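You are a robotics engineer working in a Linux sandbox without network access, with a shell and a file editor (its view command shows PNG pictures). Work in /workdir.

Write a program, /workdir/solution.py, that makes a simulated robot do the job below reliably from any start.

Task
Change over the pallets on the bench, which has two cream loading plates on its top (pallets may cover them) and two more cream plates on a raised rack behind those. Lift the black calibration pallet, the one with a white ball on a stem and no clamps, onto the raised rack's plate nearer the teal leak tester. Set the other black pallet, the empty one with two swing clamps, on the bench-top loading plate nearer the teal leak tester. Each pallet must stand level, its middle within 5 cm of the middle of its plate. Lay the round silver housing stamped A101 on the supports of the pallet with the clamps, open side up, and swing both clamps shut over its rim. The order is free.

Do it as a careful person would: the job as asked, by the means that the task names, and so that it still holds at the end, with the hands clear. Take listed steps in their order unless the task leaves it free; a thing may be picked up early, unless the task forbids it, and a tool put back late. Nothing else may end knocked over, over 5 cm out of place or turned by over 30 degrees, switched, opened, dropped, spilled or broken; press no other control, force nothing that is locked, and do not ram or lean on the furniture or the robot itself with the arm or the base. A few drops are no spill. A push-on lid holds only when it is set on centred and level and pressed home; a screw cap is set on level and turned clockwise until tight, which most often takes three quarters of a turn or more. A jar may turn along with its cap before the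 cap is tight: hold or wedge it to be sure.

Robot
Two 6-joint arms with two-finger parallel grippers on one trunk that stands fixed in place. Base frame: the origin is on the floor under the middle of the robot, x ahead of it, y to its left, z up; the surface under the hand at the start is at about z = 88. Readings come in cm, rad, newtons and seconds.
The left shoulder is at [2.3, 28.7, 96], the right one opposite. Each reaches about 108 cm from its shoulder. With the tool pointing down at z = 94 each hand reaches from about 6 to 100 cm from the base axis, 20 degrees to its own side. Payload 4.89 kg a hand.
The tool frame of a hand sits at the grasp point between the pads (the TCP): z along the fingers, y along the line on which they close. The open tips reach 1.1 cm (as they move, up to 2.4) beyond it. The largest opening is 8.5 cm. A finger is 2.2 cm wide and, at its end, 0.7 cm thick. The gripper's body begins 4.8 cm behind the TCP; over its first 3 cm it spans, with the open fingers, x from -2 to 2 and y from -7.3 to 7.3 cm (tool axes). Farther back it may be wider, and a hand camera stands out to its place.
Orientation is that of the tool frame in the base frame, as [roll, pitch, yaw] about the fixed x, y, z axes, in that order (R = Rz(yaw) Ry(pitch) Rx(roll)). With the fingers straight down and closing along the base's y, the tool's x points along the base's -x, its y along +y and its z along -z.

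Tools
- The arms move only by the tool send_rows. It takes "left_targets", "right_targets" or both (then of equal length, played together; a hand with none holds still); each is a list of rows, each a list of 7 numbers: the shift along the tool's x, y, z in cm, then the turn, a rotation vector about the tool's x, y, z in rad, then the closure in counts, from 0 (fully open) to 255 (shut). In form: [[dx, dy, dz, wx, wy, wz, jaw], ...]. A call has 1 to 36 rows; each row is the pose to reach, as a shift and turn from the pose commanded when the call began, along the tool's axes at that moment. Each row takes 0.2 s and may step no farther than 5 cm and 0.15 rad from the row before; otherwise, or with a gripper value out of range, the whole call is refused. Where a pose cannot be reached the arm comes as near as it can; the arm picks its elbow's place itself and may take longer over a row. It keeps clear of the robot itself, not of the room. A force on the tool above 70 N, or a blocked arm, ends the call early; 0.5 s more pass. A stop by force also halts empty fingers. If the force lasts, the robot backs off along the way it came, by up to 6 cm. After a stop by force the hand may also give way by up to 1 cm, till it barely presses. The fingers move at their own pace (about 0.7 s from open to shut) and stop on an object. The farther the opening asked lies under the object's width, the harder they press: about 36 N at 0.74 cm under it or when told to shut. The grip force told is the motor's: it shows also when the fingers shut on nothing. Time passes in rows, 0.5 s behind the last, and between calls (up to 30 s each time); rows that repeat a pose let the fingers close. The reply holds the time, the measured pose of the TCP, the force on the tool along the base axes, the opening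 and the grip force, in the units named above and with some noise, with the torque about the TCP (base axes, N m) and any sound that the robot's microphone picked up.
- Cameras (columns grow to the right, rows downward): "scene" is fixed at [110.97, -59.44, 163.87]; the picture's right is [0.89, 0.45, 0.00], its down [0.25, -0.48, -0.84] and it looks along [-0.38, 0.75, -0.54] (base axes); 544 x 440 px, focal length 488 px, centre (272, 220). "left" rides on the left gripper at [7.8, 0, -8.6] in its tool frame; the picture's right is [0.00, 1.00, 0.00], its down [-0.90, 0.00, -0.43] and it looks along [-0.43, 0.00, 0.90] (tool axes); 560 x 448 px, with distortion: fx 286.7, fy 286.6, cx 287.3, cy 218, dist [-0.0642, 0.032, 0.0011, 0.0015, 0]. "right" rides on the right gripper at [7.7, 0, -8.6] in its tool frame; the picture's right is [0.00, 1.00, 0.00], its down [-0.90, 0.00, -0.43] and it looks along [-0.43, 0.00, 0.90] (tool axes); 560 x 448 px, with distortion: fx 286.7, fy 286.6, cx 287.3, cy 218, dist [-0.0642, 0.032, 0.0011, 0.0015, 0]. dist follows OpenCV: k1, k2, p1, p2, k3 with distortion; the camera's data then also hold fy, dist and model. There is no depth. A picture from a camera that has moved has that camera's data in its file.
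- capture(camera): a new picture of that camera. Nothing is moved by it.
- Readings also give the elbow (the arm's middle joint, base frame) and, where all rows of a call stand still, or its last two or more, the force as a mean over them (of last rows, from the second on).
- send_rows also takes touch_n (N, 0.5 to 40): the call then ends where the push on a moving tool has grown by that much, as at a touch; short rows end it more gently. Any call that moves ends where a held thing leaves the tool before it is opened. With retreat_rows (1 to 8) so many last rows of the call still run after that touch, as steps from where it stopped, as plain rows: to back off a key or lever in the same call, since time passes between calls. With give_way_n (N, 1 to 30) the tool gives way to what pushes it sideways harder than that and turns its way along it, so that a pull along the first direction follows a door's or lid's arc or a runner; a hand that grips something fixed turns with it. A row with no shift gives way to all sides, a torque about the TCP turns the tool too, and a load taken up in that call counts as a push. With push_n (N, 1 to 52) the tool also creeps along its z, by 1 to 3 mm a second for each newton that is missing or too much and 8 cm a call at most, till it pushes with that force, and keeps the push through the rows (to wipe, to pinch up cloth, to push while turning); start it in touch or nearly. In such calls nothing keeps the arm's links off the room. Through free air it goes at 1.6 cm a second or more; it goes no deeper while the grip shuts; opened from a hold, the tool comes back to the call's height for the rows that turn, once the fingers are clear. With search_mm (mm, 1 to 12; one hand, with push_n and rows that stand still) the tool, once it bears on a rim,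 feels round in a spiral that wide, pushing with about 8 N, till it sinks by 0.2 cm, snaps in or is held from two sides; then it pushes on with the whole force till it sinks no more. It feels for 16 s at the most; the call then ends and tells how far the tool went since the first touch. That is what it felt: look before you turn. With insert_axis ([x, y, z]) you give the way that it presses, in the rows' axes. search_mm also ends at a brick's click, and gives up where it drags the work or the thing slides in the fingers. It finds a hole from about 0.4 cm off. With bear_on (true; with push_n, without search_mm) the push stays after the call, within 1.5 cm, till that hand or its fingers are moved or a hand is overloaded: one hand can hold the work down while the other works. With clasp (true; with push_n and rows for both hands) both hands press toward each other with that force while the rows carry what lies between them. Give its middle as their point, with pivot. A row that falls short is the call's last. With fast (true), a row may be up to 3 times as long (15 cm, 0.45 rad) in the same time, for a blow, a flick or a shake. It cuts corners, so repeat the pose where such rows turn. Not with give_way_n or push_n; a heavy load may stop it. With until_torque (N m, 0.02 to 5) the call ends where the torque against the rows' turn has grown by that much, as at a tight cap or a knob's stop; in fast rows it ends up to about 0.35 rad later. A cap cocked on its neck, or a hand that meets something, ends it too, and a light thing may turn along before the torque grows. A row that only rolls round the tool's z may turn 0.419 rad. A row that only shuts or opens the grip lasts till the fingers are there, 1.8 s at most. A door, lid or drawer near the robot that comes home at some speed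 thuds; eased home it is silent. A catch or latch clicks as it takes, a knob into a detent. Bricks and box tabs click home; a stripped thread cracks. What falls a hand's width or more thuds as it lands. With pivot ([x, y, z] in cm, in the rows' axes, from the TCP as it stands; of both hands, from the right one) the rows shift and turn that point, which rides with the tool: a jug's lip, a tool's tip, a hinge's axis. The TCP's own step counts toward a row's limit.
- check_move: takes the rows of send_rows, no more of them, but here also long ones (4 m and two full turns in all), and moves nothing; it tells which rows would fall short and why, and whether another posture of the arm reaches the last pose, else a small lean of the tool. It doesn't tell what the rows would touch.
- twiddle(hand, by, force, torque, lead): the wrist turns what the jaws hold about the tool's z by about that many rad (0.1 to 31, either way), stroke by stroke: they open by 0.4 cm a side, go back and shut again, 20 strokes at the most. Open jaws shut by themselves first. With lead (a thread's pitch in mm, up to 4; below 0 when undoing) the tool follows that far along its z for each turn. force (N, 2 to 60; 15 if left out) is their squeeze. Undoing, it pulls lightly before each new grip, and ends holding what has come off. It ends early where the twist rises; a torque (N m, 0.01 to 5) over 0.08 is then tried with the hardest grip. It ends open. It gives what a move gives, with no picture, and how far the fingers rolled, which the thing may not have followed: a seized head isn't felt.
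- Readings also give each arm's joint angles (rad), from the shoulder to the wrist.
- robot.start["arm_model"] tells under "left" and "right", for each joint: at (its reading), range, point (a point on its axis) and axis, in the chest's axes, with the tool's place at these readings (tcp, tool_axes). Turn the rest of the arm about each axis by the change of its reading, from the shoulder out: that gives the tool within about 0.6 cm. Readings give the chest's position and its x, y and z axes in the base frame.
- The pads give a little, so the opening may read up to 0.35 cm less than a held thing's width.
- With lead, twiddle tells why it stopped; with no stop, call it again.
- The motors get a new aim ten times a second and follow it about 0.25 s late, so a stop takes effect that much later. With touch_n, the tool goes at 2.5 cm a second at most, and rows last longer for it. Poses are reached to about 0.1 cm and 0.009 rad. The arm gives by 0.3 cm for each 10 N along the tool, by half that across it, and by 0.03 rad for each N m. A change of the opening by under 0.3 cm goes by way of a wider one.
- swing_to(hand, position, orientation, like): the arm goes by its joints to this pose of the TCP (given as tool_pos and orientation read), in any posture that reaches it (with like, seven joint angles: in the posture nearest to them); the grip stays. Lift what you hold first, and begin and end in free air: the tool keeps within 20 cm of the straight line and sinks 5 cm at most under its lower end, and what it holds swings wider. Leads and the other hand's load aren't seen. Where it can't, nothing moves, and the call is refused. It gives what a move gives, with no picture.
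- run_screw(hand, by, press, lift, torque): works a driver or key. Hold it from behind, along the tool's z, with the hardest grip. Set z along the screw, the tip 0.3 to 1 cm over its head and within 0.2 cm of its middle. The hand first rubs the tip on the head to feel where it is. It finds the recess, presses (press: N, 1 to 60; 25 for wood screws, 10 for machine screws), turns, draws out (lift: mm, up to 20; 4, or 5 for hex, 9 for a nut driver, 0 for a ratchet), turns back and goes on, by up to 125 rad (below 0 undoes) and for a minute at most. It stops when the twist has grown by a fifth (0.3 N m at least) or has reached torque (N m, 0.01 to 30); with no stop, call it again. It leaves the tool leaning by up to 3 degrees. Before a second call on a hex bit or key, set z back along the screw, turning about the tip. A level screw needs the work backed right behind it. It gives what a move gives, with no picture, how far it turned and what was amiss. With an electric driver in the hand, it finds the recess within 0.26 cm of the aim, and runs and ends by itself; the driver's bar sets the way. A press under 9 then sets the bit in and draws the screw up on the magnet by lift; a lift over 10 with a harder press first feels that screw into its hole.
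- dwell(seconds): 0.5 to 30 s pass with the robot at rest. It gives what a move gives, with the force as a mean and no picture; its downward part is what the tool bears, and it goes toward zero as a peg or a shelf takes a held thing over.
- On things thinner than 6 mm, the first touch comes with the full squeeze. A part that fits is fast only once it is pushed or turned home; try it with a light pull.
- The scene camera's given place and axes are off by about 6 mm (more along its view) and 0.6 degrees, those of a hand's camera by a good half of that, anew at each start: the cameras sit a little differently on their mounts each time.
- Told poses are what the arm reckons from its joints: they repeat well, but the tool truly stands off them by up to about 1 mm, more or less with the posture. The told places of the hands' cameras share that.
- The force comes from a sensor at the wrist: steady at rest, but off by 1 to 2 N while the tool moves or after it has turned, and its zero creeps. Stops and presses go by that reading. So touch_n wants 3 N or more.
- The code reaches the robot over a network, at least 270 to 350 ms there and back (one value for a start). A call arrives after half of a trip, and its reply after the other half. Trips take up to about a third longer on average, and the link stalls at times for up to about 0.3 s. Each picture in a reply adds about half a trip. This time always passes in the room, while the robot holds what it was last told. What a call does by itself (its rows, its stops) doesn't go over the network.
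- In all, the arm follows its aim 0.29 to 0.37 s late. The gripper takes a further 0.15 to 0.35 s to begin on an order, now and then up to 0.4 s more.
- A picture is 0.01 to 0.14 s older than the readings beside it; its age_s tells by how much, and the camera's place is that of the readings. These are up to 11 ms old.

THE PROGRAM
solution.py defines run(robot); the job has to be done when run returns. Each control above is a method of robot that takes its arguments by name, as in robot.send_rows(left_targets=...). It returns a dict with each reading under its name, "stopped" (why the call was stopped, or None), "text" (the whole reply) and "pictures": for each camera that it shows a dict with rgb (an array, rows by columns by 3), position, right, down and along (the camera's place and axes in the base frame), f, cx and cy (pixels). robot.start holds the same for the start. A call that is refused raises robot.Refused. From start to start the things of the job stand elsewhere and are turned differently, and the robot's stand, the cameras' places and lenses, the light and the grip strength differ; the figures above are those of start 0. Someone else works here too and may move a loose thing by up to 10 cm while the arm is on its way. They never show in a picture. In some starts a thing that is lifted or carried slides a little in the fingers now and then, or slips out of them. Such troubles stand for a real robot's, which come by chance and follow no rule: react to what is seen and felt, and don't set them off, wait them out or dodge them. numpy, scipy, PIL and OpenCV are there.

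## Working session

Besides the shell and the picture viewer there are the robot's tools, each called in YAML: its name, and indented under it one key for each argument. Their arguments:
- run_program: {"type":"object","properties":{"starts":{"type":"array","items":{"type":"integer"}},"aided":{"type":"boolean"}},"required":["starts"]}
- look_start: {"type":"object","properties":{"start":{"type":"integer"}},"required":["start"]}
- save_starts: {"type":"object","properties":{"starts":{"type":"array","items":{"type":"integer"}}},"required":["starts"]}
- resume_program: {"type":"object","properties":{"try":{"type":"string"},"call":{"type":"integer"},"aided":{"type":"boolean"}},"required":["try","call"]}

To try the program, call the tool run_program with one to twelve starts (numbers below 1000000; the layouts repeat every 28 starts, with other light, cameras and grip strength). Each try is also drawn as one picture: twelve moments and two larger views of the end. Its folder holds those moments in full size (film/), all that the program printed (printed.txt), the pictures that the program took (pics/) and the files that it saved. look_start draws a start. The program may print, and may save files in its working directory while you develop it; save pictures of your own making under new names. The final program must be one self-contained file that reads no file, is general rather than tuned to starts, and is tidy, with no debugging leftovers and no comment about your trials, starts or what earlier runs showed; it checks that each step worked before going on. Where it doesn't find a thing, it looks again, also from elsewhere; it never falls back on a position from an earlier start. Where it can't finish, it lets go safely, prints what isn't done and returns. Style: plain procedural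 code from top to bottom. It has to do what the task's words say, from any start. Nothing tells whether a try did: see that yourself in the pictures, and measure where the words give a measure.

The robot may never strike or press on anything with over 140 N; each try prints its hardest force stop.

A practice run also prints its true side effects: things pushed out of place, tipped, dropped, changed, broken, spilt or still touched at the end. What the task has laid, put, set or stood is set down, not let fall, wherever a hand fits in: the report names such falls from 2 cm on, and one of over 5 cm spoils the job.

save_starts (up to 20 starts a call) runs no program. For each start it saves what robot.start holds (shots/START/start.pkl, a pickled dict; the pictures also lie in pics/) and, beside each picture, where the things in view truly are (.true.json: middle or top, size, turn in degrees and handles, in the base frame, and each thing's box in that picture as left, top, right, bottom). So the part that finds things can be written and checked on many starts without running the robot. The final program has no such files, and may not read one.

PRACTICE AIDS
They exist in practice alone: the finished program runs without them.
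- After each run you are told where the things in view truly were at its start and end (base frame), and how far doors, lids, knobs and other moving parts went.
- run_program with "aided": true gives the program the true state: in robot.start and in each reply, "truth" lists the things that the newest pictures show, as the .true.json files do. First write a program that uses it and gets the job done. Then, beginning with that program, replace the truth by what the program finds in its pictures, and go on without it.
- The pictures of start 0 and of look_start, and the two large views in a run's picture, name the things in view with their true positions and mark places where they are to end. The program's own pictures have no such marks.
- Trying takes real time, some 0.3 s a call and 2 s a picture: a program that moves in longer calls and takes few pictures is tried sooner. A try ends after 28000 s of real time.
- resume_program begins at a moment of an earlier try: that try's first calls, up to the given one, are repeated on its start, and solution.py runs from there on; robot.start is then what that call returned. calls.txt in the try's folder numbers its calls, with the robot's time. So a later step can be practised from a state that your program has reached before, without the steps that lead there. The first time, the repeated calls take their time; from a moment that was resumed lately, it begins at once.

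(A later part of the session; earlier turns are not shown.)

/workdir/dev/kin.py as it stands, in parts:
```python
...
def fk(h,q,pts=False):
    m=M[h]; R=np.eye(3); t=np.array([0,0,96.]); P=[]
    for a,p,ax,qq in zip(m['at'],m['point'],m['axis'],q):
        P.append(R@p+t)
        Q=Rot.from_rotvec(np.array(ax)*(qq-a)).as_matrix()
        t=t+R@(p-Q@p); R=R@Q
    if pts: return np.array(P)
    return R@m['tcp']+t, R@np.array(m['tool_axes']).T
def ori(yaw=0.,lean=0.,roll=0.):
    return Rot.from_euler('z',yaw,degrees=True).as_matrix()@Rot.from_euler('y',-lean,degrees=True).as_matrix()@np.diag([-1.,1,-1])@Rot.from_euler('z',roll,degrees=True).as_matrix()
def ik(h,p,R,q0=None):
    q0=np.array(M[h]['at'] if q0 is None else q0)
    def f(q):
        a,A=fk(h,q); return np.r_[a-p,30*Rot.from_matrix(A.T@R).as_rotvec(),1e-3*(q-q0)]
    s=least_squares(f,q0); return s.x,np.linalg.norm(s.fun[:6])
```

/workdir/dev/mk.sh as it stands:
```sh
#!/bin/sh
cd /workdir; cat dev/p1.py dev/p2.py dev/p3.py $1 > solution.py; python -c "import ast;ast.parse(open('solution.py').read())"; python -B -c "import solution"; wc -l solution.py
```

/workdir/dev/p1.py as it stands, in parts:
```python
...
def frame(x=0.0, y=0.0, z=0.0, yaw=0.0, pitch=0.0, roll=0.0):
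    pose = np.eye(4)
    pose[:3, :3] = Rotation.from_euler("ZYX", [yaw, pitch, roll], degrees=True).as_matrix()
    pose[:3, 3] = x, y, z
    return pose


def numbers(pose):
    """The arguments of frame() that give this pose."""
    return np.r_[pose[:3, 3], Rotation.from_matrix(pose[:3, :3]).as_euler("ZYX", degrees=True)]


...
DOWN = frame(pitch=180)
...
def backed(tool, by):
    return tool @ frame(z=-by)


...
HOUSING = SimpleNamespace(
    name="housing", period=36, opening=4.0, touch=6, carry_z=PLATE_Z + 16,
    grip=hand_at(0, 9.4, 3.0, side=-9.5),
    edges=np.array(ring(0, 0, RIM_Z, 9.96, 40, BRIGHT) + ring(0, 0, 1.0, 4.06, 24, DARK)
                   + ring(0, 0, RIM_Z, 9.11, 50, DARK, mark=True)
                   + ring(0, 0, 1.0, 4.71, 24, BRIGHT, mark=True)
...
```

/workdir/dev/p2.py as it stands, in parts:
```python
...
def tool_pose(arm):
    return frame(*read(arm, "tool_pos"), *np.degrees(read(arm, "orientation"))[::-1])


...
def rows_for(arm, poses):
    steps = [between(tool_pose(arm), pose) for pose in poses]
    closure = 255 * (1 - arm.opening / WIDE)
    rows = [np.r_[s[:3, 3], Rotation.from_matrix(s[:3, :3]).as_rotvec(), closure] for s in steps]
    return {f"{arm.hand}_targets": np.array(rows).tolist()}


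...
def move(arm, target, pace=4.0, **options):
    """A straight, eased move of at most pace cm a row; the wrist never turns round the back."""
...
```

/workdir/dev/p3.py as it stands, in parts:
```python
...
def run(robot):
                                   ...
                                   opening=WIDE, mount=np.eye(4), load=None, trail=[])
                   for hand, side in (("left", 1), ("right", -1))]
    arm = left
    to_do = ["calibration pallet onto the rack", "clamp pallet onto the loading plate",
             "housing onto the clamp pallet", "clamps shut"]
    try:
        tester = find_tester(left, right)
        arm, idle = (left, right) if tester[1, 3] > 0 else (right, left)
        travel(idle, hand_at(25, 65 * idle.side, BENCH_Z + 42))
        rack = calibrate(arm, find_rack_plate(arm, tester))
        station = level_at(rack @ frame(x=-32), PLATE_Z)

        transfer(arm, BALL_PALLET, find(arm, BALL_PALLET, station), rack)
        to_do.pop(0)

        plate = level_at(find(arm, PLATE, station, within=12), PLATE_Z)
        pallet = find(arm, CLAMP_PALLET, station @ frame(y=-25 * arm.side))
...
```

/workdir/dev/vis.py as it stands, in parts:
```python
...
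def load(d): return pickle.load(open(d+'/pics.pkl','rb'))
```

View /workdir/runs/007_start1/film.png

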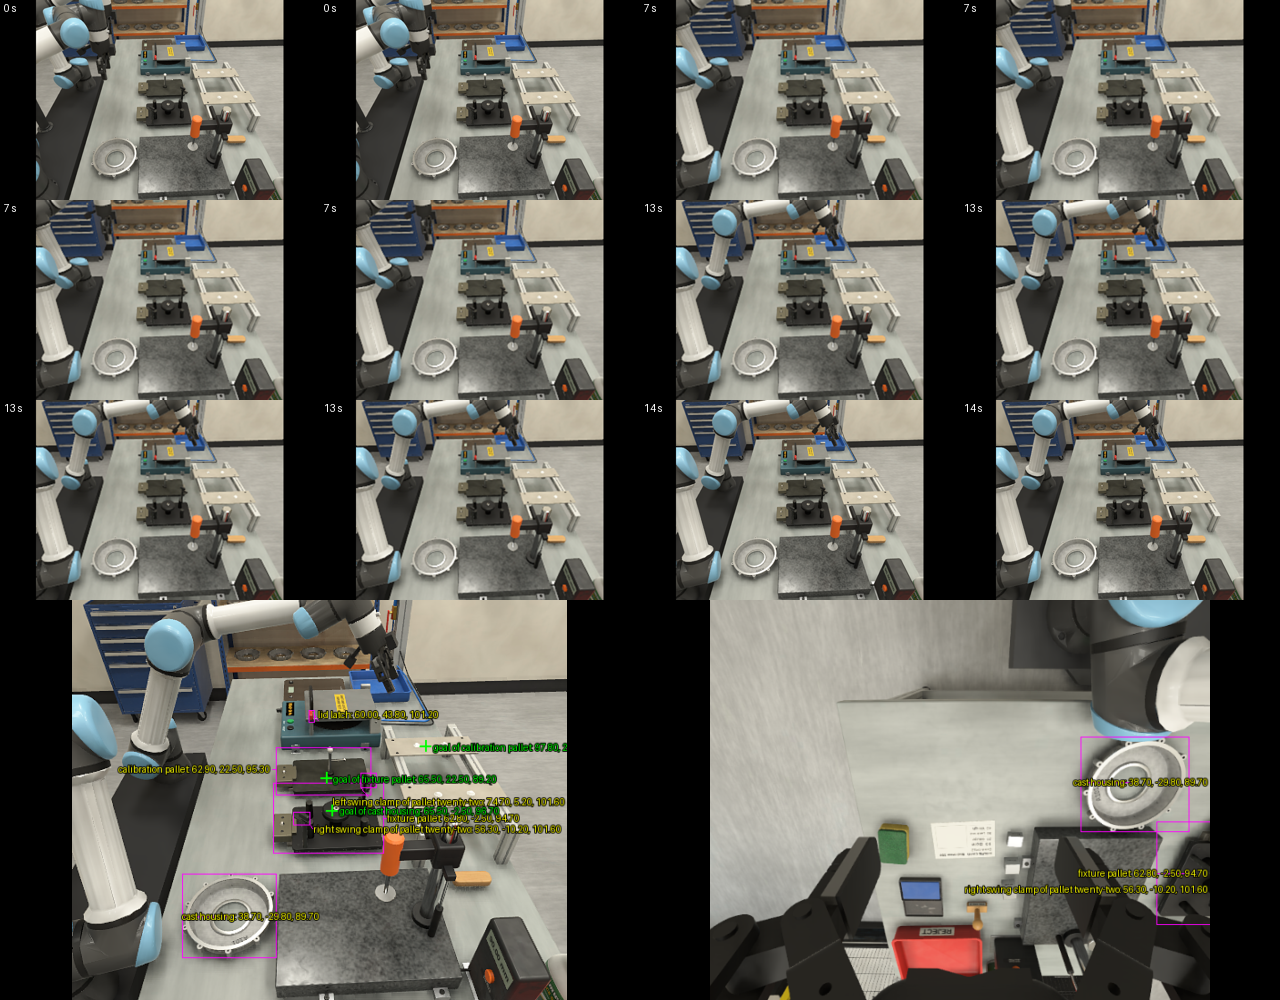

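```bash
cd /workdir; cat dev/kin.py; cat runs/007_start1/calls.txt | cut -c1-300; python - <<'E'
import pickle,numpy as np
for n in range(20):
    s=pickle.load(open(f'shots/{n}/start.pkl','rb'))
    print(n,s['right_tool_pos'],s['right_elbow'],s['right_joint angles'],s['left_tool_pos'],s['left_elbow'])
print(s['arm_model']['right'])
E
```

```text
import numpy as np,pickle
from scipy.spatial.transform import Rotation as Rot
from scipy.optimize import least_squares
M=pickle.load(open('/workdir/shots/0/start.pkl','rb'))['arm_model']
def fk(h,q,pts=False):
    m=M[h]; R=np.eye(3); t=np.array([0,0,96.]); P=[]
    for a,p,ax,qq in zip(m['at'],m['point'],m['axis'],q):
        P.append(R@p+t)
        Q=Rot.from_rotvec(np.array(ax)*(qq-a)).as_matrix()
        t=t+R@(p-Q@p); R=R@Q
    if pts: return np.array(P)
    return R@m['tcp']+t, R@np.array(m['tool_axes']).T
def ori(yaw=0.,lean=0.,roll=0.):
    return Rot.from_euler('z',yaw,degrees=True).as_matrix()@Rot.from_euler('y',-lean,degrees=True).as_matrix()@np.diag([-1.,1,-1])@Rot.from_euler('z',roll,degrees=True).as_matrix()
def ik(h,p,R,q0=None):
    q0=np.array(M[h]['at'] if q0 is None else q0)
    def f(q):
        a,A=fk(h,q); return np.r_[a-p,30*Rot.from_matrix(A.T@R).as_rotvec(),1e-3*(q-q0)]
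    s=least_squares(f,q0); return s.x,np.linalg.norm(s.fun[:6])
1 0.2 s capture
2 0.7 s capture
3 7.0 s send_rows
4 13.3 s send_rows
0 [45.62, -13.06, 121.03] [4.4, -41.78, 138.52] [0.354, -0.035, 0.0, 1.433, 1.4, 1.571, 0.354] [32.88, 20.59, 130.98] [-6.5, 44.82, 136.5]
1 [37.44, -10.05, 124.12] [1.19, -43.79, 138.2] [0.489, -0.12, 0.0, 1.429, 1.309, 1.571, 0.489] [35.79, 15.01, 130.1] [-1.31, 44.3, 137.79]
2 [45.16, -14.47, 123.33] [3.71, -41.99, 138.41] [0.33, -0.051, 0.0, 1.388, 1.337, 1.571, 0.33] [34.9, 17.15, 131.46] [-2.81, 44.5, 137.48]
3 [36.91, -11.97, 129.71] [1.2, -43.49, 138.19] [0.456, -0.117, 0.0, 1.276, 1.159, 1.571, 0.456] [36.44, 13.34, 131.18] [0.61, 43.7, 138.12]
4 [35.38, -15.93, 128.92] [-2.68, -44.7, 137.5] [0.377, -0.215, 0.0, 1.375, 1.162, 1.571, 0.379] [35.72, 15.18, 128.48] [-2.11, 44.61, 137.61]
5 [35.91, -14.69, 132.18] [-0.2, -43.9, 138.0] [0.403, -0.152, 0.0, 1.234, 1.084, 1.571, 0.403] [35.2, 16.3, 129.89] [-2.71, 44.61, 137.51]
6 [38.45, -5.29, 128.67] [6.19, -41.11, 138.51] [0.569, 0.016, 0.0, 1.18, 1.196, 1.571, 0.571] [32.71, 20.87, 131.51] [-6.59, 44.72, 136.51]
7 [38.28, -6.33, 121.03] [3.61, -42.7, 138.41] [0.553, -0.058, 0.0, 1.454, 1.398, 1.571, 0.553] [38.28, 28.04, 132.77] [-5.21, 41.51, 137.0]
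8 [37.18, -11.14, 126.53] [0.91, -43.8, 138.21] [0.471, -0.127, 0.0, 1.372, 1.246, 1.571, 0.473] [42.88, 20.31, 125.77] [-0.7, 42.71, 138.01]
9 [38.31, -6.29, 121.01] [3.61, -42.69, 138.38] [0.553, -0.056, 0.0, 1.454, 1.398, 1.571, 0.553] [33.83, 19.0, 131.94] [-4.41, 44.6, 137.09]
10 [37.22, -10.95, 124.15] [0.4, -44.1, 138.11] [0.475, -0.14, 0.0, 1.445, 1.306, 1.571, 0.473] [35.31, 16.17, 129.22] [-2.69, 44.69, 137.5]
11 [38.33, -5.97, 127.06] [5.09, -41.7, 138.5] [0.559, -0.014, 0.0, 1.253, 1.241, 1.571, 0.56] [34.12, 18.55, 131.19] [-4.32, 44.71, 137.11]
12 [44.53, -16.28, 121.03] [1.7, -42.58, 138.29] [0.295, -0.099, 0.0, 1.494, 1.395, 1.571, 0.295] [33.74, 19.08, 133.82] [-3.6, 44.3, 137.29]
13 [43.51, -18.94, 123.14] [-0.19, -42.8, 137.99] [0.243, -0.147, 0.0, 1.478, 1.333, 1.571, 0.243] [43.93, 17.78, 126.24] [1.71, 42.38, 138.29]
14 [35.85, -14.88, 129.33] [-1.51, -44.39, 137.79] [0.4, -0.185, 0.0, 1.342, 1.157, 1.571, 0.4] [35.45, 15.85, 127.65] [-3.0, 44.8, 137.4]
15 [44.46, -16.47, 123.73] [2.11, -42.39, 138.32] [0.291, -0.091, 0.0, 1.414, 1.325, 1.571, 0.291] [33.61, 19.37, 132.79] [-4.4, 44.5, 137.1]
16 [45.46, -13.47, 123.12] [4.51, -41.79, 138.5] [0.347, -0.031, 0.0, 1.375, 1.344, 1.571, 0.347] [42.96, 20.25, 127.29] [-0.21, 42.61, 138.0]
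17 [44.25, -17.02, 125.61] [2.19, -42.41, 138.31] [0.281, -0.089, 0.0, 1.363, 1.274, 1.571, 0.281] [41.68, 22.74, 128.58] [-2.02, 42.58, 137.69]
18 [36.94, -11.96, 128.68] [0.88, -43.7, 138.2] [0.456, -0.126, 0.0, 1.311, 1.185, 1.571, 0.456] [34.31, 18.11, 132.11] [-3.49, 44.51, 137.41]
19 [44.52, -16.47, 125.12] [2.61, -42.32, 138.4] [0.293, -0.08, 0.0, 1.367, 1.288, 1.576, 0.297] [40.05, 25.43, 127.82] [-4.89, 42.29, 137.1]
{'at': [0.29409, -0.07959, 0.0, 1.36747, 1.28823, 1.57533, 0.2974], 'range': [[-2.96706, 2.96706], [-1.65806, 1.95477], [0.0, 0.0], [0.03491, 2.86234], [-1.15192, 4.76475], [-2.96706, 2.96706], [-3.05433, 3.05433]], 'point': [[6.0, -42.0, 0.0], [2.0, -28.79, 0.0], [2.0, -28.79, 0.0], [2.57, -42.31, 42.37], [38.59, -31.4, 53.31], [34.91, -19.25, 53.31], [44.5, -16.39, 43.31]], 'axis': [[0.0, 0.0, 1.0], [-0.2898, 0.9571, 0.0], [0.0, 0.0, 0.0], [-0.2898, 0.9571, 0.0], [0.2898, -0.9571, 0.0], [-0.9571, -0.2898, -0.0003], [0.0016, -0.0042, -1.0]], 'slides': [False, False, False, False, False, False, False], 'tcp': [44.52, -16.45, 29.11], 'tool_axes': [[-1.0, 0.0034, -0.0016], [0.0034, 1.0, -0.0042], [0.0016, -0.0042, -1.0]]}
```

```bash
cd /workdir; python - <<'E'
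import sys; sys.path.insert(0,'dev')
from kin import *
import json
np.set_printoptions(precision=1,suppress=True)
for p in ((25,-65,130),(54,-44,137)):
    q,e=ik('right',np.array(p,float),ori()); print(np.degrees(q),e); print(fk('right',q,True))
for n in range(20):
    T={t['name']:t for c in ('scene','left','right') for t in json.load(open(f'shots/{n}/pics/000_{c}.true.json'))['things']}
    print(n,T['cast housing']['centre'][:2],T['left loading station']['top'][:2],end=' | ')
E
sed -i 's/hand_at(25, 65 \* idle.side, BENCH_Z + 42)/hand_at(54, 44 * idle.side, BENCH_Z + 49)/' dev/p3.py; dev/mk.sh dev/harness.py
```

```text
[-77.1 -24.1   0.   84.4  60.3  90.  -77.1] 1.8125887084237432e-07
[[  6.  -42.   96. ]
 [ 19.5 -38.9  96. ]
 [ 19.5 -38.9  96. ]
 [  2.8 -24.9 134.8]
 [ 10.4 -58.1 154.2]
 [ 22.8 -55.3 154.2]
 [ 25.  -65.  144.2]]
[-18.6   5.9   0.   48.4  54.2  90.  -18.6] 8.173305950977647e-08
[[  6.  -42.   96. ]
 [ 10.4 -28.9  96. ]
 [ 10.4 -28.9  96. ]
 [ 10.3 -42.7 138.3]
 [ 40.5 -52.9 161.2]
 [ 44.5 -40.8 161.2]
 [ 54.  -44.  151.2]]
0 [37.5, 2.0] [70.5, 27.5] | 1 [38.7, -29.8] [65.5, 22.5] | 2 [32.0, -16.7] [65.5, 27.5] | 3 [35.3, -32.5] [65.5, 22.5] | 4 [38.7, -31.7] [65.5, 22.5] | 5 [36.3, -33.3] [65.5, 22.5] | 6 [29.8, 8.8] [65.5, 27.5] | 7 [32.2, -2.1] [65.5, 27.5] | 8 [32.4, -8.0] [65.5, 22.5] | 9 [30.9, -2.6] [65.5, 27.5] | 10 [32.5, -29.9] [65.5, 27.5] | 11 [29.7, -8.7] [65.5, 27.5] | 12 [32.6, -2.5] [65.5, 22.5] | 13 [43.8, -35.0] [70.5, 22.5] | 14 [32.3, -4.7] [65.5, 22.5] | 15 [41.4, -33.2] [70.5, 22.5] | 16 [33.1, -3.8] [65.5, 22.5] | 17 [38.4, -20.0] [70.5, 22.5] | 18 [32.5, 1.1] [65.5, 22.5] | 19 [39.6, -10.5] [70.5, 22.5] | 740 solution.py
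```

run_program:
  starts: [1]
  aided: true

```text
start 1: the program ran to its end; ended at 351 s after 147 calls; force stops 0; side effects: none; picture: runs/008_start1/film.png
truly, at the start (base frame, cm): calibration pallet middle [62.9, 22.5, 95.3], turned -90.0 degrees; left buffer slot top [97.8, 22.5, 101.0], turned -90.0 degrees; fixture pallet middle [62.8, -2.5, 94.7], turned -90.0 degrees; left loading station top [65.5, 22.5, 89.2], turned -90.0 degrees; cast housing middle [38.7, -29.8, 89.7], turned -157.0 degrees; seat of pallet twenty-two top [65.5, -2.5, 96.7], turned -90.0 degrees; left swing clamp of pallet twenty-two middle [74.7, 5.2, 101.6], turned to 95.0 degrees (shut 0.0, open 95.0); right swing clamp of pallet twenty-two middle [56.3, -10.2, 101.6], turned to 95.0 degrees (shut 0.0, open 95.0)
truly, at the end (base frame, cm): calibration pallet middle [95.2, 22.5, 107.1], turned -90.0 degrees; left buffer slot top [97.8, 22.5, 101.0], turned -90.0 degrees; fixture pallet middle [62.9, 22.5, 94.7], turned -90.0 degrees; left loading station top [65.5, 22.5, 89.2], turned -90.0 degrees; cast housing middle [38.7, -29.8, 89.7], turned -157.0 degrees; seat of pallet twenty-two top [65.5, 22.5, 96.7], turned -90.0 degrees; left swing clamp of pallet twenty-two middle [74.7, 30.2, 101.6], turned to 95.0 degrees (shut 0.0, open 95.0); right swing clamp of pallet twenty-two middle [56.3, 14.8, 101.6], turned to 95.0 degrees (shut 0.0, open 95.0); probe carriage middle [79.1, -34.8, 114.7], slid to 0.0 (shut 0.0, open 9.0); probe plunger middle [73.0, -35.0, 104.2], slid to -0.0 (shut 0.0, open 6.0); setting block middle [53.0, -53.5, 89.0], turned -94.0 degrees
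truly, parts that move: left swing clamp of pallet twenty-two turns from 0 (shut) to 95 (open) degrees: 95 at the start, 95 to 95 on the way, 95 at the end; right swing clamp of pallet twenty-two turns from 0 (shut) to 95 (open) degrees: 95 at the start, 95 to 95 on the way, 95 at the end; probe carriage slides from 0 (shut) to 90 (open) mm: 0 at the start, 0 to 0 on the way, 0 at the end; probe plunger slides from 0 (shut) to 60 (open) mm: -0 at the start, -0 to -0 on the way, -0 at the end; lid latch turns from 0 (shut) to 95 (open) degrees: 0 at the start, 0 to 0 on the way, 0 at the end; leak tester lid turns from 0 (shut) to 100 (open) degrees: -0 at the start, -0 to -0 on the way, -0 at the end; tester reset button slides from 0 (shut) to 3 (open) mm: -0 at the start, -0 to -0 on the way, -0 at the end; leak test button slides from 0 (shut) to 3 (open) mm: -0 at the start, -0 to -0 on the way, -0 at the end
, -2.6, 97.6] -90.0 0
CHECK {'stopped': None, 'text': 'every row is in reach', 'every row is in reach': ''}
CHECK {'stopped': None, 'text': 'every row is in reach', 'every row is in reach': ''}
   t306.7 [ 65.43  22.56  98.94 -89.7    0.23  -0.89] F[-0.6, -0.2, -24.8] T[0.04, -0.54, 0.0] w7.91 g30.4 
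   pic42 fit clamp [65.47 22.52 92.22  0.12 -0.09  0.03] s0.76 err [0.03 0.01 0.09] true [62.8, 22.5, 97.6] -90.0 0
CHECK {'stopped': None, 'text': 'every row is in reach', 'every row is in reach': ''}
CHECK {'stopped': None, 'text': 'every row is in reach', 'every row is in reach': ''}
   t310.9 [ 65.48  22.52  97.38 -89.7    0.23  -0.89] F[0.1, -0.2, -23.9] T[0.02, -0.43, 0.01] w7.91 g30.5 
   pic43 fit clamp [65.49 22.47 90.66  0.11 -0.11  0.05] s0.78 err [ 0.05 -0.04  0.12] true [62.8, 22.5, 96.0] -90.0 0
CHECK {'stopped': None, 'text': 'every row is in reach', 'every row is in reach': ''}
   t316.1 [ 65.5   22.5   96.07 -89.7    0.17  -1.18] F[-2.1, 0.6, -20.5] T[-0.13, -0.67, 0.0] w7.91 g31.1 stopped in row 13 (left hand): the force on the tool changed by as much as 
   t318.1 [ 65.51  22.5   96.03 -89.7    0.17  -1.12] F[-0.1, 0.6, -0.3] T[-0.1, -0.02, 0.01] w8.53 g0.1 
   t324.0 [ 65.74  22.46 108.07 -89.7    0.17  -1.12] F[0.0, -0.1, -0.3] T[0.0, 0.01, -0.01] w8.53 g0.0 
   pic44 fit clamp [65.54 22.49 89.27  0.13 -0.2   0.03] s0.97 err [-0.01 -0.02  0.03] true [62.9, 22.5, 94.7] -90.0 0
   t328.2 [ 65.48  22.48 112.65 -48.11  -0.17  -0.02] F[1.3, -2.0, 1.3] T[0.29, 0.21, 0.05] w8.53 g0.1 
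   pic45 clamp None [95.0, 95.0]
   pic45 clamp 94.0 [95.0, 95.0]
   t330.4 [ 65.56  22.47 112.74 -47.59   0.17   0.38] F[0.9, -1.3, 0.3] T[0.19, 0.16, 0.05] w8.53 g0.1 
   pic46 clamp None [95.0, 95.0]
   pic46 clamp 94.0 [95.0, 95.0]
   t333.2 [ 65.56  22.52 116.7  -35.04   0.11  -0.21] F[1.2, -2.2, 0.8] T[0.31, 0.23, 0.06] w8.53 g0.0 
   pic47 clamp 93.0 [95.0, 95.0]
   pic47 clamp 95.0 [95.0, 95.0]
   t338.6 [ 37.77  -9.57 117.96 -58.19  -1.2    0.21] F[0.9, -1.3, 0.6] T[0.19, 0.17, 0.04] w8.53 g0.0 
   pic48 scan housi [ 38.77 -29.76  88.02  23.5   -0.21   0.16] s1.00 err [0.07 0.04 0.02] true [38.7, -29.8, 89.7] -157.0 0
   t342.4 [ 35.69 -23.3  113.9  -65.52 -18.91  -0.26] F[0.1, -0.1, 0.1] T[0.03, 0.07, 0.03] w8.53 g0.1 
   pic49 fit housi [ 38.7  -29.75  88.08  23.59  -0.08   0.06] s0.99 err [-0.01  0.04  0.08] true [38.7, -29.8, 89.7] -157.0 0
Stopped: row 1 steps farther than a row can; nothing moved. Not done: housing onto the clamp pallet; clamps shut.
```

```bash
cd /workdir; tail -5 runs/008_start1/calls.txt; grep -v "every row" runs/008_start1/printed.txt | cut -c1-200 | head -120; ls runs/008_start1 runs/008_start1/film
```

```text
142 338.6 s send_rows
143 338.9 s capture
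144 342.4 s send_rows
145 342.8 s capture
146 350.4 s send_rows
   t5.6 [ 54.06 -44.03 137.    -0.03   0.     0.09] F[0.2, 0.3, -0.7] T[-0.04, 0.06, -0.01] w8.53 g0.1 
   t10.8 [ 82.11  18.91 124.4  -16.82 -30.02   0.09] F[-1.3, 0.9, -1.2] T[-0.19, -0.27, -0.05] w8.53 g0.2 
   pic2 scan cream [ 98.15  22.56 100.76  -0.31   0.     0.  ] s0.94 
   pic2 scan cream [ 98.02  -2.34 100.7   -0.4    0.     0.  ] s0.92 
   t18.9 [ 84.3   29.46 121.78  46.21  -4.81 -29.6 ] F[1.9, -1.4, 0.4] T[0.21, 0.33, 0.08] w8.53 g0.1 
   pic3 fit cream [ 98.03  22.5  100.34  -0.13  -0.53   0.21] s0.98 
   t26.5 [ 84.31  25.2  122.7  -15.05 -24.92  -0.09] F[-1.0, 1.0, -0.7] T[-0.18, -0.18, -0.06] w8.53 g0.1 
   pic4 fit cream [ 98.25  22.55 100.54  -0.26  -0.6    0.18] s0.98 
   t34.1 [ 82.27  21.55 121.82 -76.12  -4.76  29.83] F[-3.7, 2.1, -1.5] T[-0.31, -0.66, -0.28] w8.53 g0.2 
   pic5 fit cream [ 98.34  22.37 100.55  -0.29  -0.6    0.03] s0.99 
   t42.2 [ 85.49  24.92 111.7  -15.39 -39.99   0.09] F[-0.8, 0.4, -1.3] T[-0.13, -0.25, -0.03] w8.53 g0.1 
   pic6 fit cream [ 98.18  22.58 100.75  -0.17  -0.28   0.26] s0.98 
   mount [-0.24  0.25 -0.46 -0.45  0.13  0.26] rack [ 97.81  22.47 101.     0.12   0.     0.  ]
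   t46.2 [ 64.34  22.83 119.18 -17.8   -3.04   0.03] F[-0.3, 0.0, -0.5] T[0.02, -0.05, -0.02] w8.53 g0.2 
   pic7 scan calib [65.5  22.49 89.37  0.12  0.25  0.15] s0.90 err [ 0.   -0.04  0.18] true [62.9, 22.5, 95.3] -90.0 0
   t49.2 [ 64.48  22.72 116.31 -18.31  -2.58  -0.09] F[-0.8, 0.1, 0.0] T[-0.01, -0.13, -0.02] w8.53 g0.1 
   pic8 fit calib [65.5  22.49 89.34  0.09  0.15  0.28] s0.98 err [-0.02 -0.05  0.15] true [62.9, 22.5, 95.3] -90.0 0
   t53.0 [ 58.95  24.79 109.01 -19.8  -34.89  -0.03] F[-1.0, 0.5, -1.3] T[-0.14, -0.24, -0.02] w4.05 g0.1 
   t54.5 [ 58.82  24.85 107.88 -19.8  -34.78   0.02] F[-1.3, 1.1, -1.5] T[-0.22, -0.27, -0.06] w4.05 g0.0 
   pic9 fit calib [65.57 22.45 89.31  0.02  0.29 -0.16] s0.78 err [ 0.07 -0.03  0.13] true [62.9, 22.5, 95.3] -90.0 0
   t59.5 [ 63.19  23.38 101.41 -20.32 -34.72   0.02] F[0.0, -0.6, 0.2] T[0.08, 0.0, 0.05] w4.05 g0.1 
   pic10 fit calib [65.55 22.44 89.34  0.08  0.22  0.02] s0.69 err [ 0.04 -0.07  0.15] true [62.9, 22.5, 95.3] -90.0 0
   t62.9 [ 65.39  22.49  98.03 -19.8  -34.72  -0.02] F[0.3, 0.2, -0.4] T[-0.04, 0.0, -0.03] w4.05 g0.0 
   pic11 fit calib [65.54 22.45 89.37  0.11  0.18  0.02] s0.94 err [ 0.03 -0.05  0.18] true [62.9, 22.5, 95.3] -90.0 0
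   t65.7 [ 65.4   22.52  98.03 -19.69 -34.84   0.03] F[0.2, 1.1, 0.0] T[-0.04, -0.17, 0.05] w1.43 g29.0 
   pic12 fit calib [65.54 22.44 89.37  0.1   0.15 -0.07] s0.95 err [ 0.02 -0.06  0.18] true [62.9, 22.5, 95.3] -90.0 0
   t69.1 [ 65.43  22.54  99.98 -19.8  -34.89   0.21] F[0.2, -0.4, -20.9] T[0.04, -0.38, 0.0] w1.43 g29.0 
   pic13 fit calib [65.85 22.58 91.3   0.33 -1.42  0.79] s0.96 err [ 0.07 -0.02  0.13] true [63.0, 22.5, 97.2] -90.0 2
   t78.6 [ 65.46  22.49 112.4  -19.4  -33.52  -1.52] F[-0.6, 0.0, -21.1] T[-0.02, -0.53, 0.01] w1.43 g29.1 
   pic14 fit calib [ 65.72  22.45 103.7   -0.11  -0.29   0.23] s0.78 err [ 0.06 -0.06  0.19] true [63.0, 22.5, 109.6] -90.0 1
   t102.3 [ 97.61  22.62 112.32 -18.83 -33.4   -1.81] F[0.2, 0.0, -20.0] T[0.05, -0.25, 0.0] w1.43 g29.2 
   pic15 fit calib [ 98.44  22.36 103.64  -0.1   -3.02  -0.81] s0.79 err [ 0.09 -0.05  0.09] true [95.4, 22.5, 109.5] -90.0 3
   t106.3 [ 97.44  22.6  112.46 -18.54 -30.54  -2.38] F[-0.1, -0.2, -21.1] T[0.08, -0.35, -0.01] w1.43 g29.2 
   pic16 fit calib [ 98.29  22.3  103.75  -0.56  -2.34  -1.31] s0.87 err [ 0.11 -0.03  0.14] true [95.3, 22.5, 109.6] -91.0 3
   t110.5 [ 97.28  22.52 111.18 -18.02 -27.79  -1.58] F[0.0, -0.1, -20.0] T[0.09, -0.24, 0.02] w1.43 g28.9 
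   pic17 fit calib [ 98.27  22.19 102.49  -0.33  -2.74  -0.81] s0.92 err [ 0.05 -0.    0.16] true [95.3, 22.3, 108.3] -91.0 3
   t114.9 [ 97.26  22.69 111.3  -17.62 -24.81  -1.58] F[-0.1, 0.0, -20.4] T[0.06, -0.26, 0.0] w1.43 g29.5 
   pic18 fit calib [ 98.45  22.26 102.53  -0.7   -3.11  -1.59] s0.90 err [ 0.1  -0.03  0.18] true [95.4, 22.5, 108.3] -91.0 4
   t119.7 [ 97.04  22.65 111.37 -16.88 -21.43  -1.12] F[-0.4, -0.6, -21.0] T[0.18, -0.27, 0.04] w1.4 g28.7 
   pic19 fit calib [ 98.48  22.14 102.53  -0.75  -3.66  -1.87] s0.87 err [ 0.07 -0.02  0.15] true [95.4, 22.4, 108.3] -91.0 4
   t123.8 [ 96.67  22.71 111.27 -16.48 -19.88  -0.61] F[-0.1, -0.2, -20.3] T[0.1, -0.21, -0.01] w1.4 g28.7 
   pic20 fit calib [ 98.12  22.29 102.42  -0.53  -3.42  -1.29] s0.92 err [0.03 0.06 0.15] true [95.1, 22.4, 108.2] -91.0 4
CHECK {'stopped': None, 'text': 'left hand would fall short: row 1 (row 1: joint 3 at its end (1 is at the shoulder); short by 0.4 cm and 0.052 rad; no clear posture reaches the last pose from here; i
   t126.7 [ 96.37  22.77 111.17 -16.59 -19.19  -0.09] F[0.4, 0.4, -19.4] T[0.02, -0.1, -0.02] w1.4 g29.0 
   pic21 fit calib [ 97.87  22.38 102.23  -0.76  -3.49  -0.78] s0.84 err [0.07 0.   0.16] true [94.8, 22.5, 108.0] -91.0 4
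Trying again: the calibration pallet does not follow the hand.
   t135.3 [ 97.53  22.62 112.44 -18.08 -30.08  -2.5 ] F[-0.9, 0.1, -21.1] T[0.11, -0.2, 0.03] w1.35 g29.3 
   t156.4 [ 65.47  22.53 112.48 -19.51 -33.29  -1.41] F[0.4, 0.2, -20.3] T[0.13, 0.14, -0.03] w1.35 g28.8 
   t164.7 [ 65.39  22.49  99.97 -19.69 -34.89   0.09] F[-0.1, -0.3, -18.5] T[0.18, 0.12, 0.03] w0.97 g30.9 
   t167.8 [ 65.4   22.5   99.07 -19.69 -35.41  -0.03] F[0.9, -0.1, -14.0] T[0.08, 0.09, 0.02] w0.97 g30.4 stopped in row 11 (left hand): the force on the tool changed by as much as 
   t171.3 [ 65.38  22.5   98.99 -19.69 -35.29   0.02] F[0.0, 0.2, 0.0] T[-0.05, -0.01, -0.02] w4.05 g0.1 
   t177.3 [ 58.9   24.8  108.66 -19.69 -35.29   0.02] F[-0.1, -0.3, -0.3] T[0.03, -0.04, 0.01] w4.05 g0.0 
   pic22 fit calib [66.8  21.99 90.06 -4.22  0.3   0.02] s0.83 err [ 0.11 -0.02  0.07] true [64.1, 22.2, 96.1] -94.0 0
   t179.7 [ 60.43  24.89 108.65 -24.21 -34.78  -0.09] F[-0.4, 0.1, 0.0] T[-0.02, -0.04, -0.02] w4.05 g0.1 
   pic23 fit calib [66.79 22.   90.09 -4.26  0.24 -0.11] s0.78 err [0.09 0.01 0.1 ] true [64.1, 22.2, 96.1] -94.0 0
   t184.6 [ 64.52  23.1  102.06 -24.21 -34.78  -0.09] F[0.1, -0.1, -0.1] T[0.01, 0.01, 0.03] w4.05 g0.1 
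   pic24 fit calib [66.76 21.97 90.1  -4.21  0.18  0.02] s0.78 err [ 0.05 -0.04  0.1 ] true [64.1, 22.2, 96.1] -94.0 0
   t188.0 [ 66.51  22.09  98.83 -24.1  -34.78  -0.09] F[0.1, 0.5, 0.3] T[-0.03, 0.03, -0.03] w4.05 g0.0 
   pic25 fit calib [66.77 21.97 90.13 -4.2   0.14  0.03] s0.94 err [ 0.06 -0.04  0.13] true [64.1, 22.2, 96.1] -94.0 0
   t190.7 [ 66.59  22.08  98.82 -24.1  -35.01  -0.03] F[0.8, 0.5, -0.1] T[0.05, 0.27, -0.04] w1.4 g28.7 
   pic26 fit calib [66.75 21.98 90.11 -4.19  0.11 -0.02] s0.94 err [ 0.04 -0.02  0.11] true [64.1, 22.2, 96.1] -94.0 0
   t194.2 [ 66.66  22.08 100.8  -23.98 -34.61  -0.21] F[0.2, -0.9, -20.7] T[0.05, -0.46, 0.06] w1.4 g29.0 
   pic27 fit calib [66.86 22.   92.07 -4.13 -0.04  0.17] s0.83 err [ 0.03 -0.03  0.17] true [64.2, 22.2, 98.0] -94.0 0
   t203.8 [ 66.5   22.09 112.4  -23.98 -34.72  -0.21] F[-0.3, 0.1, -20.6] T[-0.03, -0.44, 0.0] w1.4 g29.0 
   pic28 fit calib [ 66.81  22.02 103.68  -4.15  -0.46   0.2 ] s0.77 err [ 0.04 -0.01  0.16] true [64.1, 22.2, 109.6] -94.0 1
   t228.2 [ 97.53  22.55 112.42 -19.51 -34.49  -0.72] F[-0.3, -0.3, -20.6] T[0.03, -0.47, 0.07] w1.4 g29.6 
   pic29 fit calib [ 97.89  22.42 103.69   0.16  -0.51  -0.05] s0.82 err [ 0.11 -0.08  0.17] true [95.1, 22.5, 109.6] -90.0 1
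   t232.2 [ 97.54  22.53 111.25 -19.4  -34.09  -0.72] F[-0.1, 0.1, -20.2] T[0.02, -0.4, 0.02] w1.4 g29.3 
   pic30 fit calib [ 97.87  22.45 102.51   0.13  -0.36  -0.03] s0.79 err [ 0.1  -0.05  0.09] true [95.1, 22.5, 108.5] -90.0 1
   t237.2 [ 97.49  22.57 109.95 -19.4  -33.52  -0.72] F[6.4, -0.9, -7.7] T[0.2, 0.27, -0.02] w1.4 g29.3 
   t239.9 [ 97.43  22.66 109.77 -19.51 -34.21  -0.26] F[-3.1, 0.7, -16.7] T[0.22, -0.67, 0.05] w1.0 g31.4 stopped in row 9 (left hand): the force on the tool changed by as much as w
   t243.9 [ 97.47  22.63 109.73 -19.51 -34.21  -0.15] F[-0.3, 0.0, 0.2] T[0.02, -0.01, 0.01] w3.97 g0.1 
   t249.9 [ 91.21  24.92 119.54 -19.23 -34.26  -0.66] F[0.3, 0.3, -0.6] T[-0.04, -0.02, -0.05] w3.97 g0.0 
   pic31 fit calib [ 97.87  22.46 101.14   0.01   0.04  -0.  ] s0.72 err [ 0.05 -0.04  0.14] true [95.2, 22.5, 107.1] -90.0 0
   t254.0 [ 64.35  23.03 119.27 -18.48  -2.81   0.21] F[0.3, -0.8, 0.3] T[0.17, 0.06, -0.01] w8.53 g0.0 
   pic32 scan cream [65.49 22.46 89.05  0.12  0.    0.  ] s1.00 
   t256.7 [ 64.58  22.72 116.03 -17.97  -2.29  -0.02] F[0.2, -0.8, 1.2] T[0.15, 0.05, 0.01] w8.53 g0.1 
   pic33 fit cream [65.48 22.47 89.02  0.14 -0.45  0.29] s1.00 
   t260.5 [ 59.7    1.98 118.31 -36.7  -14.67  -0.09] F[-0.4, 0.3, 0.0] T[-0.01, -0.04, -0.06] w8.53 g0.1 
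   pic34 scan clamp [65.5  -2.48 89.31  0.15 -0.18  0.04] s0.93 err [0.05 0.01 0.07] true [62.8, -2.5, 94.7] -90.0 0
   t263.8 [ 61.12   0.76 115.62 -36.7  -14.67  -0.09] F[-0.3, 0.1, 0.4] T[0.03, -0.03, -0.03] w8.53 g0.0 
   pic35 fit clamp [65.49 -2.49 89.31  0.14 -0.12  0.02] s0.91 err [ 0.05 -0.    0.07] true [62.8, -2.5, 94.7] -90.0 0
   t269.2 [ 65.44  -2.52 108.03 -89.76   0.11   0.21] F[-1.7, 1.4, -0.5] T[-0.18, -0.25, -0.15] w8.53 g0.0 
   pic36 fit clamp [65.52 -2.52 89.26  0.13 -0.27 -0.  ] s0.98 err [ 0.07 -0.02  0.02] true [62.8, -2.5, 94.7] -90.0 0
   t274.1 [ 65.47  -2.49  99.93 -90.33   0.11   0.21] F[0.1, 0.3, 0.9] T[-0.03, 0.01, 0.0] w8.53 g0.0 
   pic37 fit clamp [65.52 -2.53 89.29  0.09 -0.32 -0.08] s0.88 err [ 0.06 -0.02  0.04] true [62.8, -2.5, 94.7] -90.0 0
   t277.5 [ 65.5   -2.5   95.99 -89.7    0.11   0.21] F[-0.5, 0.2, -1.0] T[-0.05, -0.07, -0.02] w8.53 g0.0 
   pic38 fit clamp [65.52 -2.54 89.29  0.13 -0.32  0.05] s0.79 err [ 0.05 -0.05  0.04] true [62.8, -2.5, 94.7] -90.0 0
   t280.7 [ 65.49  -2.5   95.97 -89.82   0.11   0.09] F[0.3, -0.5, -0.3] T[0.04, 0.93, -0.17] w7.91 g30.8 
   pic39 fit clamp [65.48 -2.54 89.3   0.05 -0.28  0.07] s0.76 err [ 0.02 -0.05  0.06] true [62.8, -2.5, 94.7] -90.0 0
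   t284.9 [ 65.59  -2.52  97.94 -89.7   -0.11   0.49] F[-0.3, 0.3, -24.4] T[-0.05, -0.47, 0.0] w7.91 g30.6 
   pic40 fit clamp [65.73 -2.58 91.26  0.17 -1.33 -0.31] s0.77 err [-0.03 -0.06  0.06] true [63.0, -2.5, 96.6] -90.0 1
   t288.8 [ 65.47  -2.54  98.87 -89.7    0.17  -1.07] F[0.1, -0.4, -24.8] T[0.05, -0.44, 0.01] w7.91 g30.6 
   pic41 fit clamp [65.48 -2.6  92.18  0.15  0.15  0.04] s0.74 err [ 0.06 -0.01  0.06] true [62.8, -2.6, 97.6] -90.0 0
   t306.7 [ 65.43  22.56  98.94 -89.7    0.23  -0.89] F[-0.6, -0.2, -24.8] T[0.04, -0.54, 0.0] w7.91 g30.4 
   pic42 fit clamp [65.47 22.52 92.22  0.12 -0.09  0.03] s0.76 err [0.03 0.01 0.09] true [62.8, 22.5, 97.6] -90.0 0
   t310.9 [ 65.48  22.52  97.38 -89.7    0.23  -0.89] F[0.1, -0.2, -23.9] T[0.02, -0.43, 0.01] w7.91 g30.5 
   pic43 fit clamp [65.49 22.47 90.66  0.11 -0.11  0.05] s0.78 err [ 0.05 -0.04  0.12] true [62.8, 22.5, 96.0] -90.0 0
   t316.1 [ 65.5   22.5   96.07 -89.7    0.17  -1.18] F[-2.1, 0.6, -20.5] T[-0.13, -0.67, 0.0] w7.91 g31.1 stopped in row 13 (left hand): the force on the tool changed by as much as 
   t318.1 [ 65.51  22.5   96.03 -89.7    0.17  -1.12] F[-0.1, 0.6, -0.3] T[-0.1, -0.02, 0.01] w8.53 g0.1 
   t324.0 [ 65.74  22.46 108.07 -89.7    0.17  -1.12] F[0.0, -0.1, -0.3] T[0.0, 0.01, -0.01] w8.53 g0.0 
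   pic44 fit clamp [65.54 22.49 89.27  0.13 -0.2   0.03] s0.97 err [-0.01 -0.02  0.03] true [62.9, 22.5, 94.7] -90.0 0
   t328.2 [ 65.48  22.48 112.65 -48.11  -0.17  -0.02] F[1.3, -2.0, 1.3] T[0.29, 0.21, 0.05] w8.53 g0.1 
   pic45 clamp None [95.0, 95.0]
   pic45 clamp 94.0 [95.0, 95.0]
   t330.4 [ 65.56  22.47 112.74 -47.59   0.17   0.38] F[0.9, -1.3, 0.3] T[0.19, 0.16, 0.05] w8.53 g0.1 
   pic46 clamp None [95.0, 95.0]
   pic46 clamp 94.0 [95.0, 95.0]
   t333.2 [ 65.56  22.52 116.7  -35.04   0.11  -0.21] F[1.2, -2.2, 0.8] T[0.31, 0.23, 0.06] w8.53 g0.0 
   pic47 clamp 93.0 [95.0, 95.0]
   pic47 clamp 95.0 [95.0, 95.0]
   t338.6 [ 37.77  -9.57 117.96 -58.19  -1.2    0.21] F[0.9, -1.3, 0.6] T[0.19, 0.17, 0.04] w8.53 g0.0 
   pic48 scan housi [ 38.77 -29.76  88.02  23.5   -0.21   0.16] s1.00 err [0.07 0.04 0.02] true [38.7, -29.8, 89.7] -157.0 0
   t342.4 [ 35.69 -23.3  113.9  -65.52 -18.91  -0.26] F[0.1, -0.1, 0.1] T[0.03, 0.07, 0.03] w8.53 g0.1 
   pic49 fit housi [ 38.7  -29.75  88.08  23.59  -0.08   0.06] s0.99 err [-0.01  0.04  0.08] true [38.7, -29.8, 89.7] -157.0 0
Stopped: row 1 steps farther than a row can; nothing moved. Not done: housing onto the clamp pallet; clamps shut.
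runs/008_start1:
calls.txt
film
film.png
pics
pics.pkl
printed.txt
solution.py

runs/008_start1/film:
00_0s.png
01_19s.png
02_42s.png
03_60s.png
04_89s.png
05_111s.png
06_144s.png
07_177s.png
08_215s.png
09_257s.png
10_307s.png
11_351s.png
```

View /workdir/runs/008_start1/film.png

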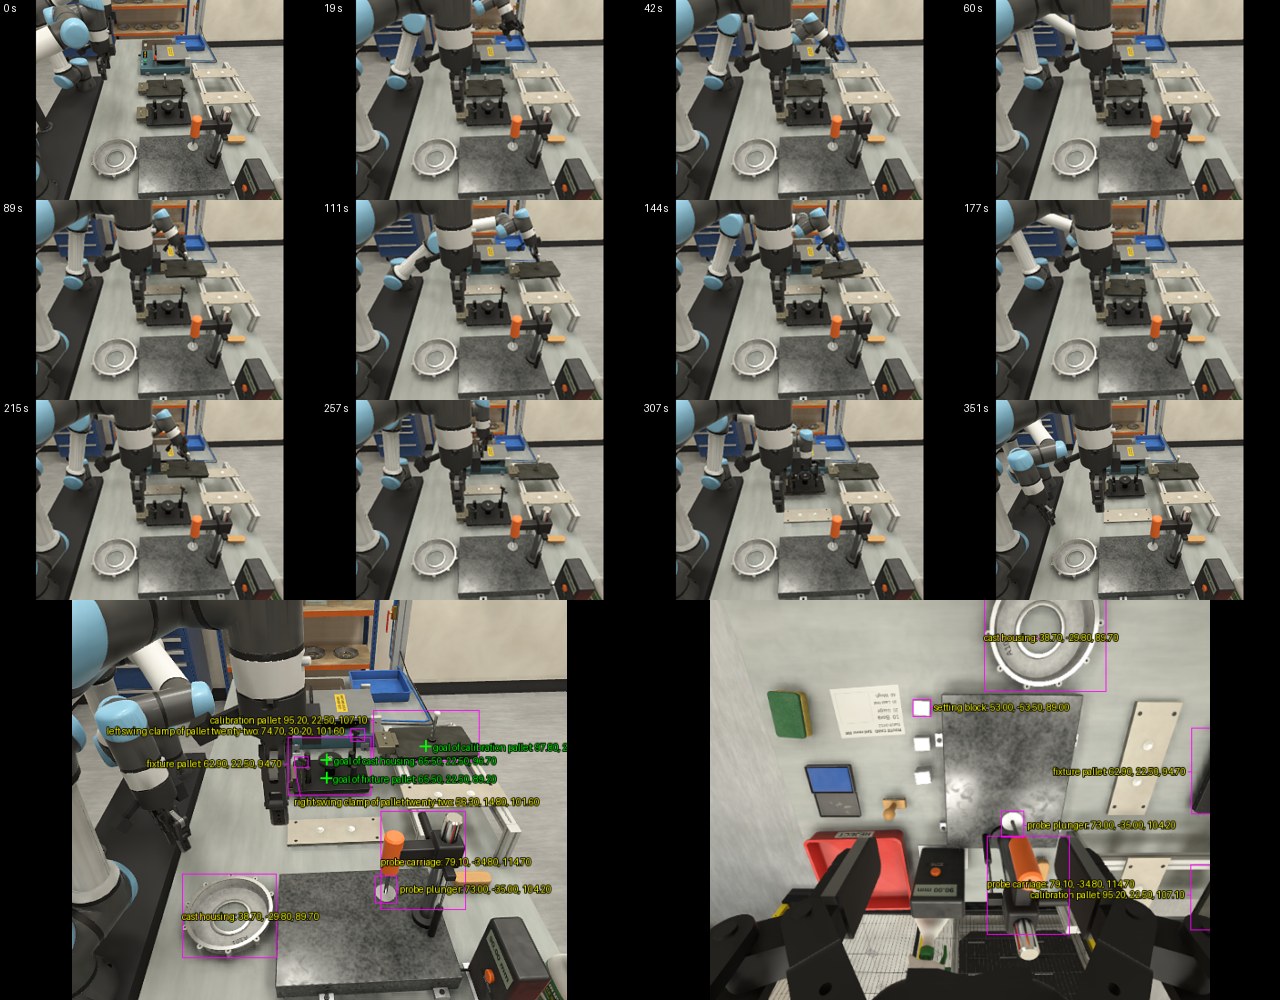

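```bash
cd /workdir; grep CHECK runs/008_start1/printed.txt | grep -v "every row" | cut -c1-900; sed -n 12,26p runs/008_start1/calls.txt | tr '\n' ';'
cat > dev/e5.py <<'E'
def run(robot):
    arm=SimpleNamespace(robot=robot,hand='left',side=1,reading=robot.dwell(seconds=.5),opening=4,mount=frame(-0.24,0.25,-0.46,-0.45,0.13,0.26),load=None,trail=[])
    print(arm.reading['left_joint angles'])
    for yaw in (59.6,23.6,-12.4,-48.4):
      for h in (109,103,91):
        T=frame(38.7,-29.75,88,yaw)@HOUSING.grip
        T=backed(T,min(12,h-91)); T[2,3]=h
        print(yaw,h,robot.check_move(**rows_for(arm,[T]))['text'])
    T=backed(frame(38.7,-29.75,88,59.6)@HOUSING.grip,12); T[2,3]=109
    a,b=numbers(tool_pose(arm)@DOWN),numbers(T@DOWN)
    for s in np.linspace(0,1,7)[1:]:
        print(a+(b-a)*s); move(arm,frame(*(a+(b-a)*s))@DOWN); print(arm.reading['left_joint angles'])
E
cat dev/p1.py dev/p2.py dev/p3.py dev/e5.py dev/harness.py > solution.py
```

```text
CHECK {'stopped': None, 'text': 'left hand would fall short: row 1 (row 1: joint 3 at its end (1 is at the shoulder); short by 0.4 cm and 0.052 rad; no clear posture reaches the last pose from here; it does with the tool turned by [0.244, -0.454, 0.105] rad about the base axes)', 'left hand would fall short': 'row 1 (row 1: joint 3 at its end (1 is at the shoulder); short by 0.4 cm and 0.052 rad; no clear posture reaches the last pose from here; it does with the tool turned by [0.244, -0.454, 0.105] rad about the base axes)'}
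12 42.2 s send_rows;13 42.6 s capture;14 46.2 s send_rows;15 46.5 s capture;16 49.2 s send_rows;17 49.6 s capture;18 53.0 s send_rows;19 54.5 s send_rows;20 54.9 s capture;21 59.5 s send_rows;22 59.9 s capture;23 62.9 s send_rows;24 63.3 s capture;25 65.7 s send_rows;26 66.0 s capture;
```

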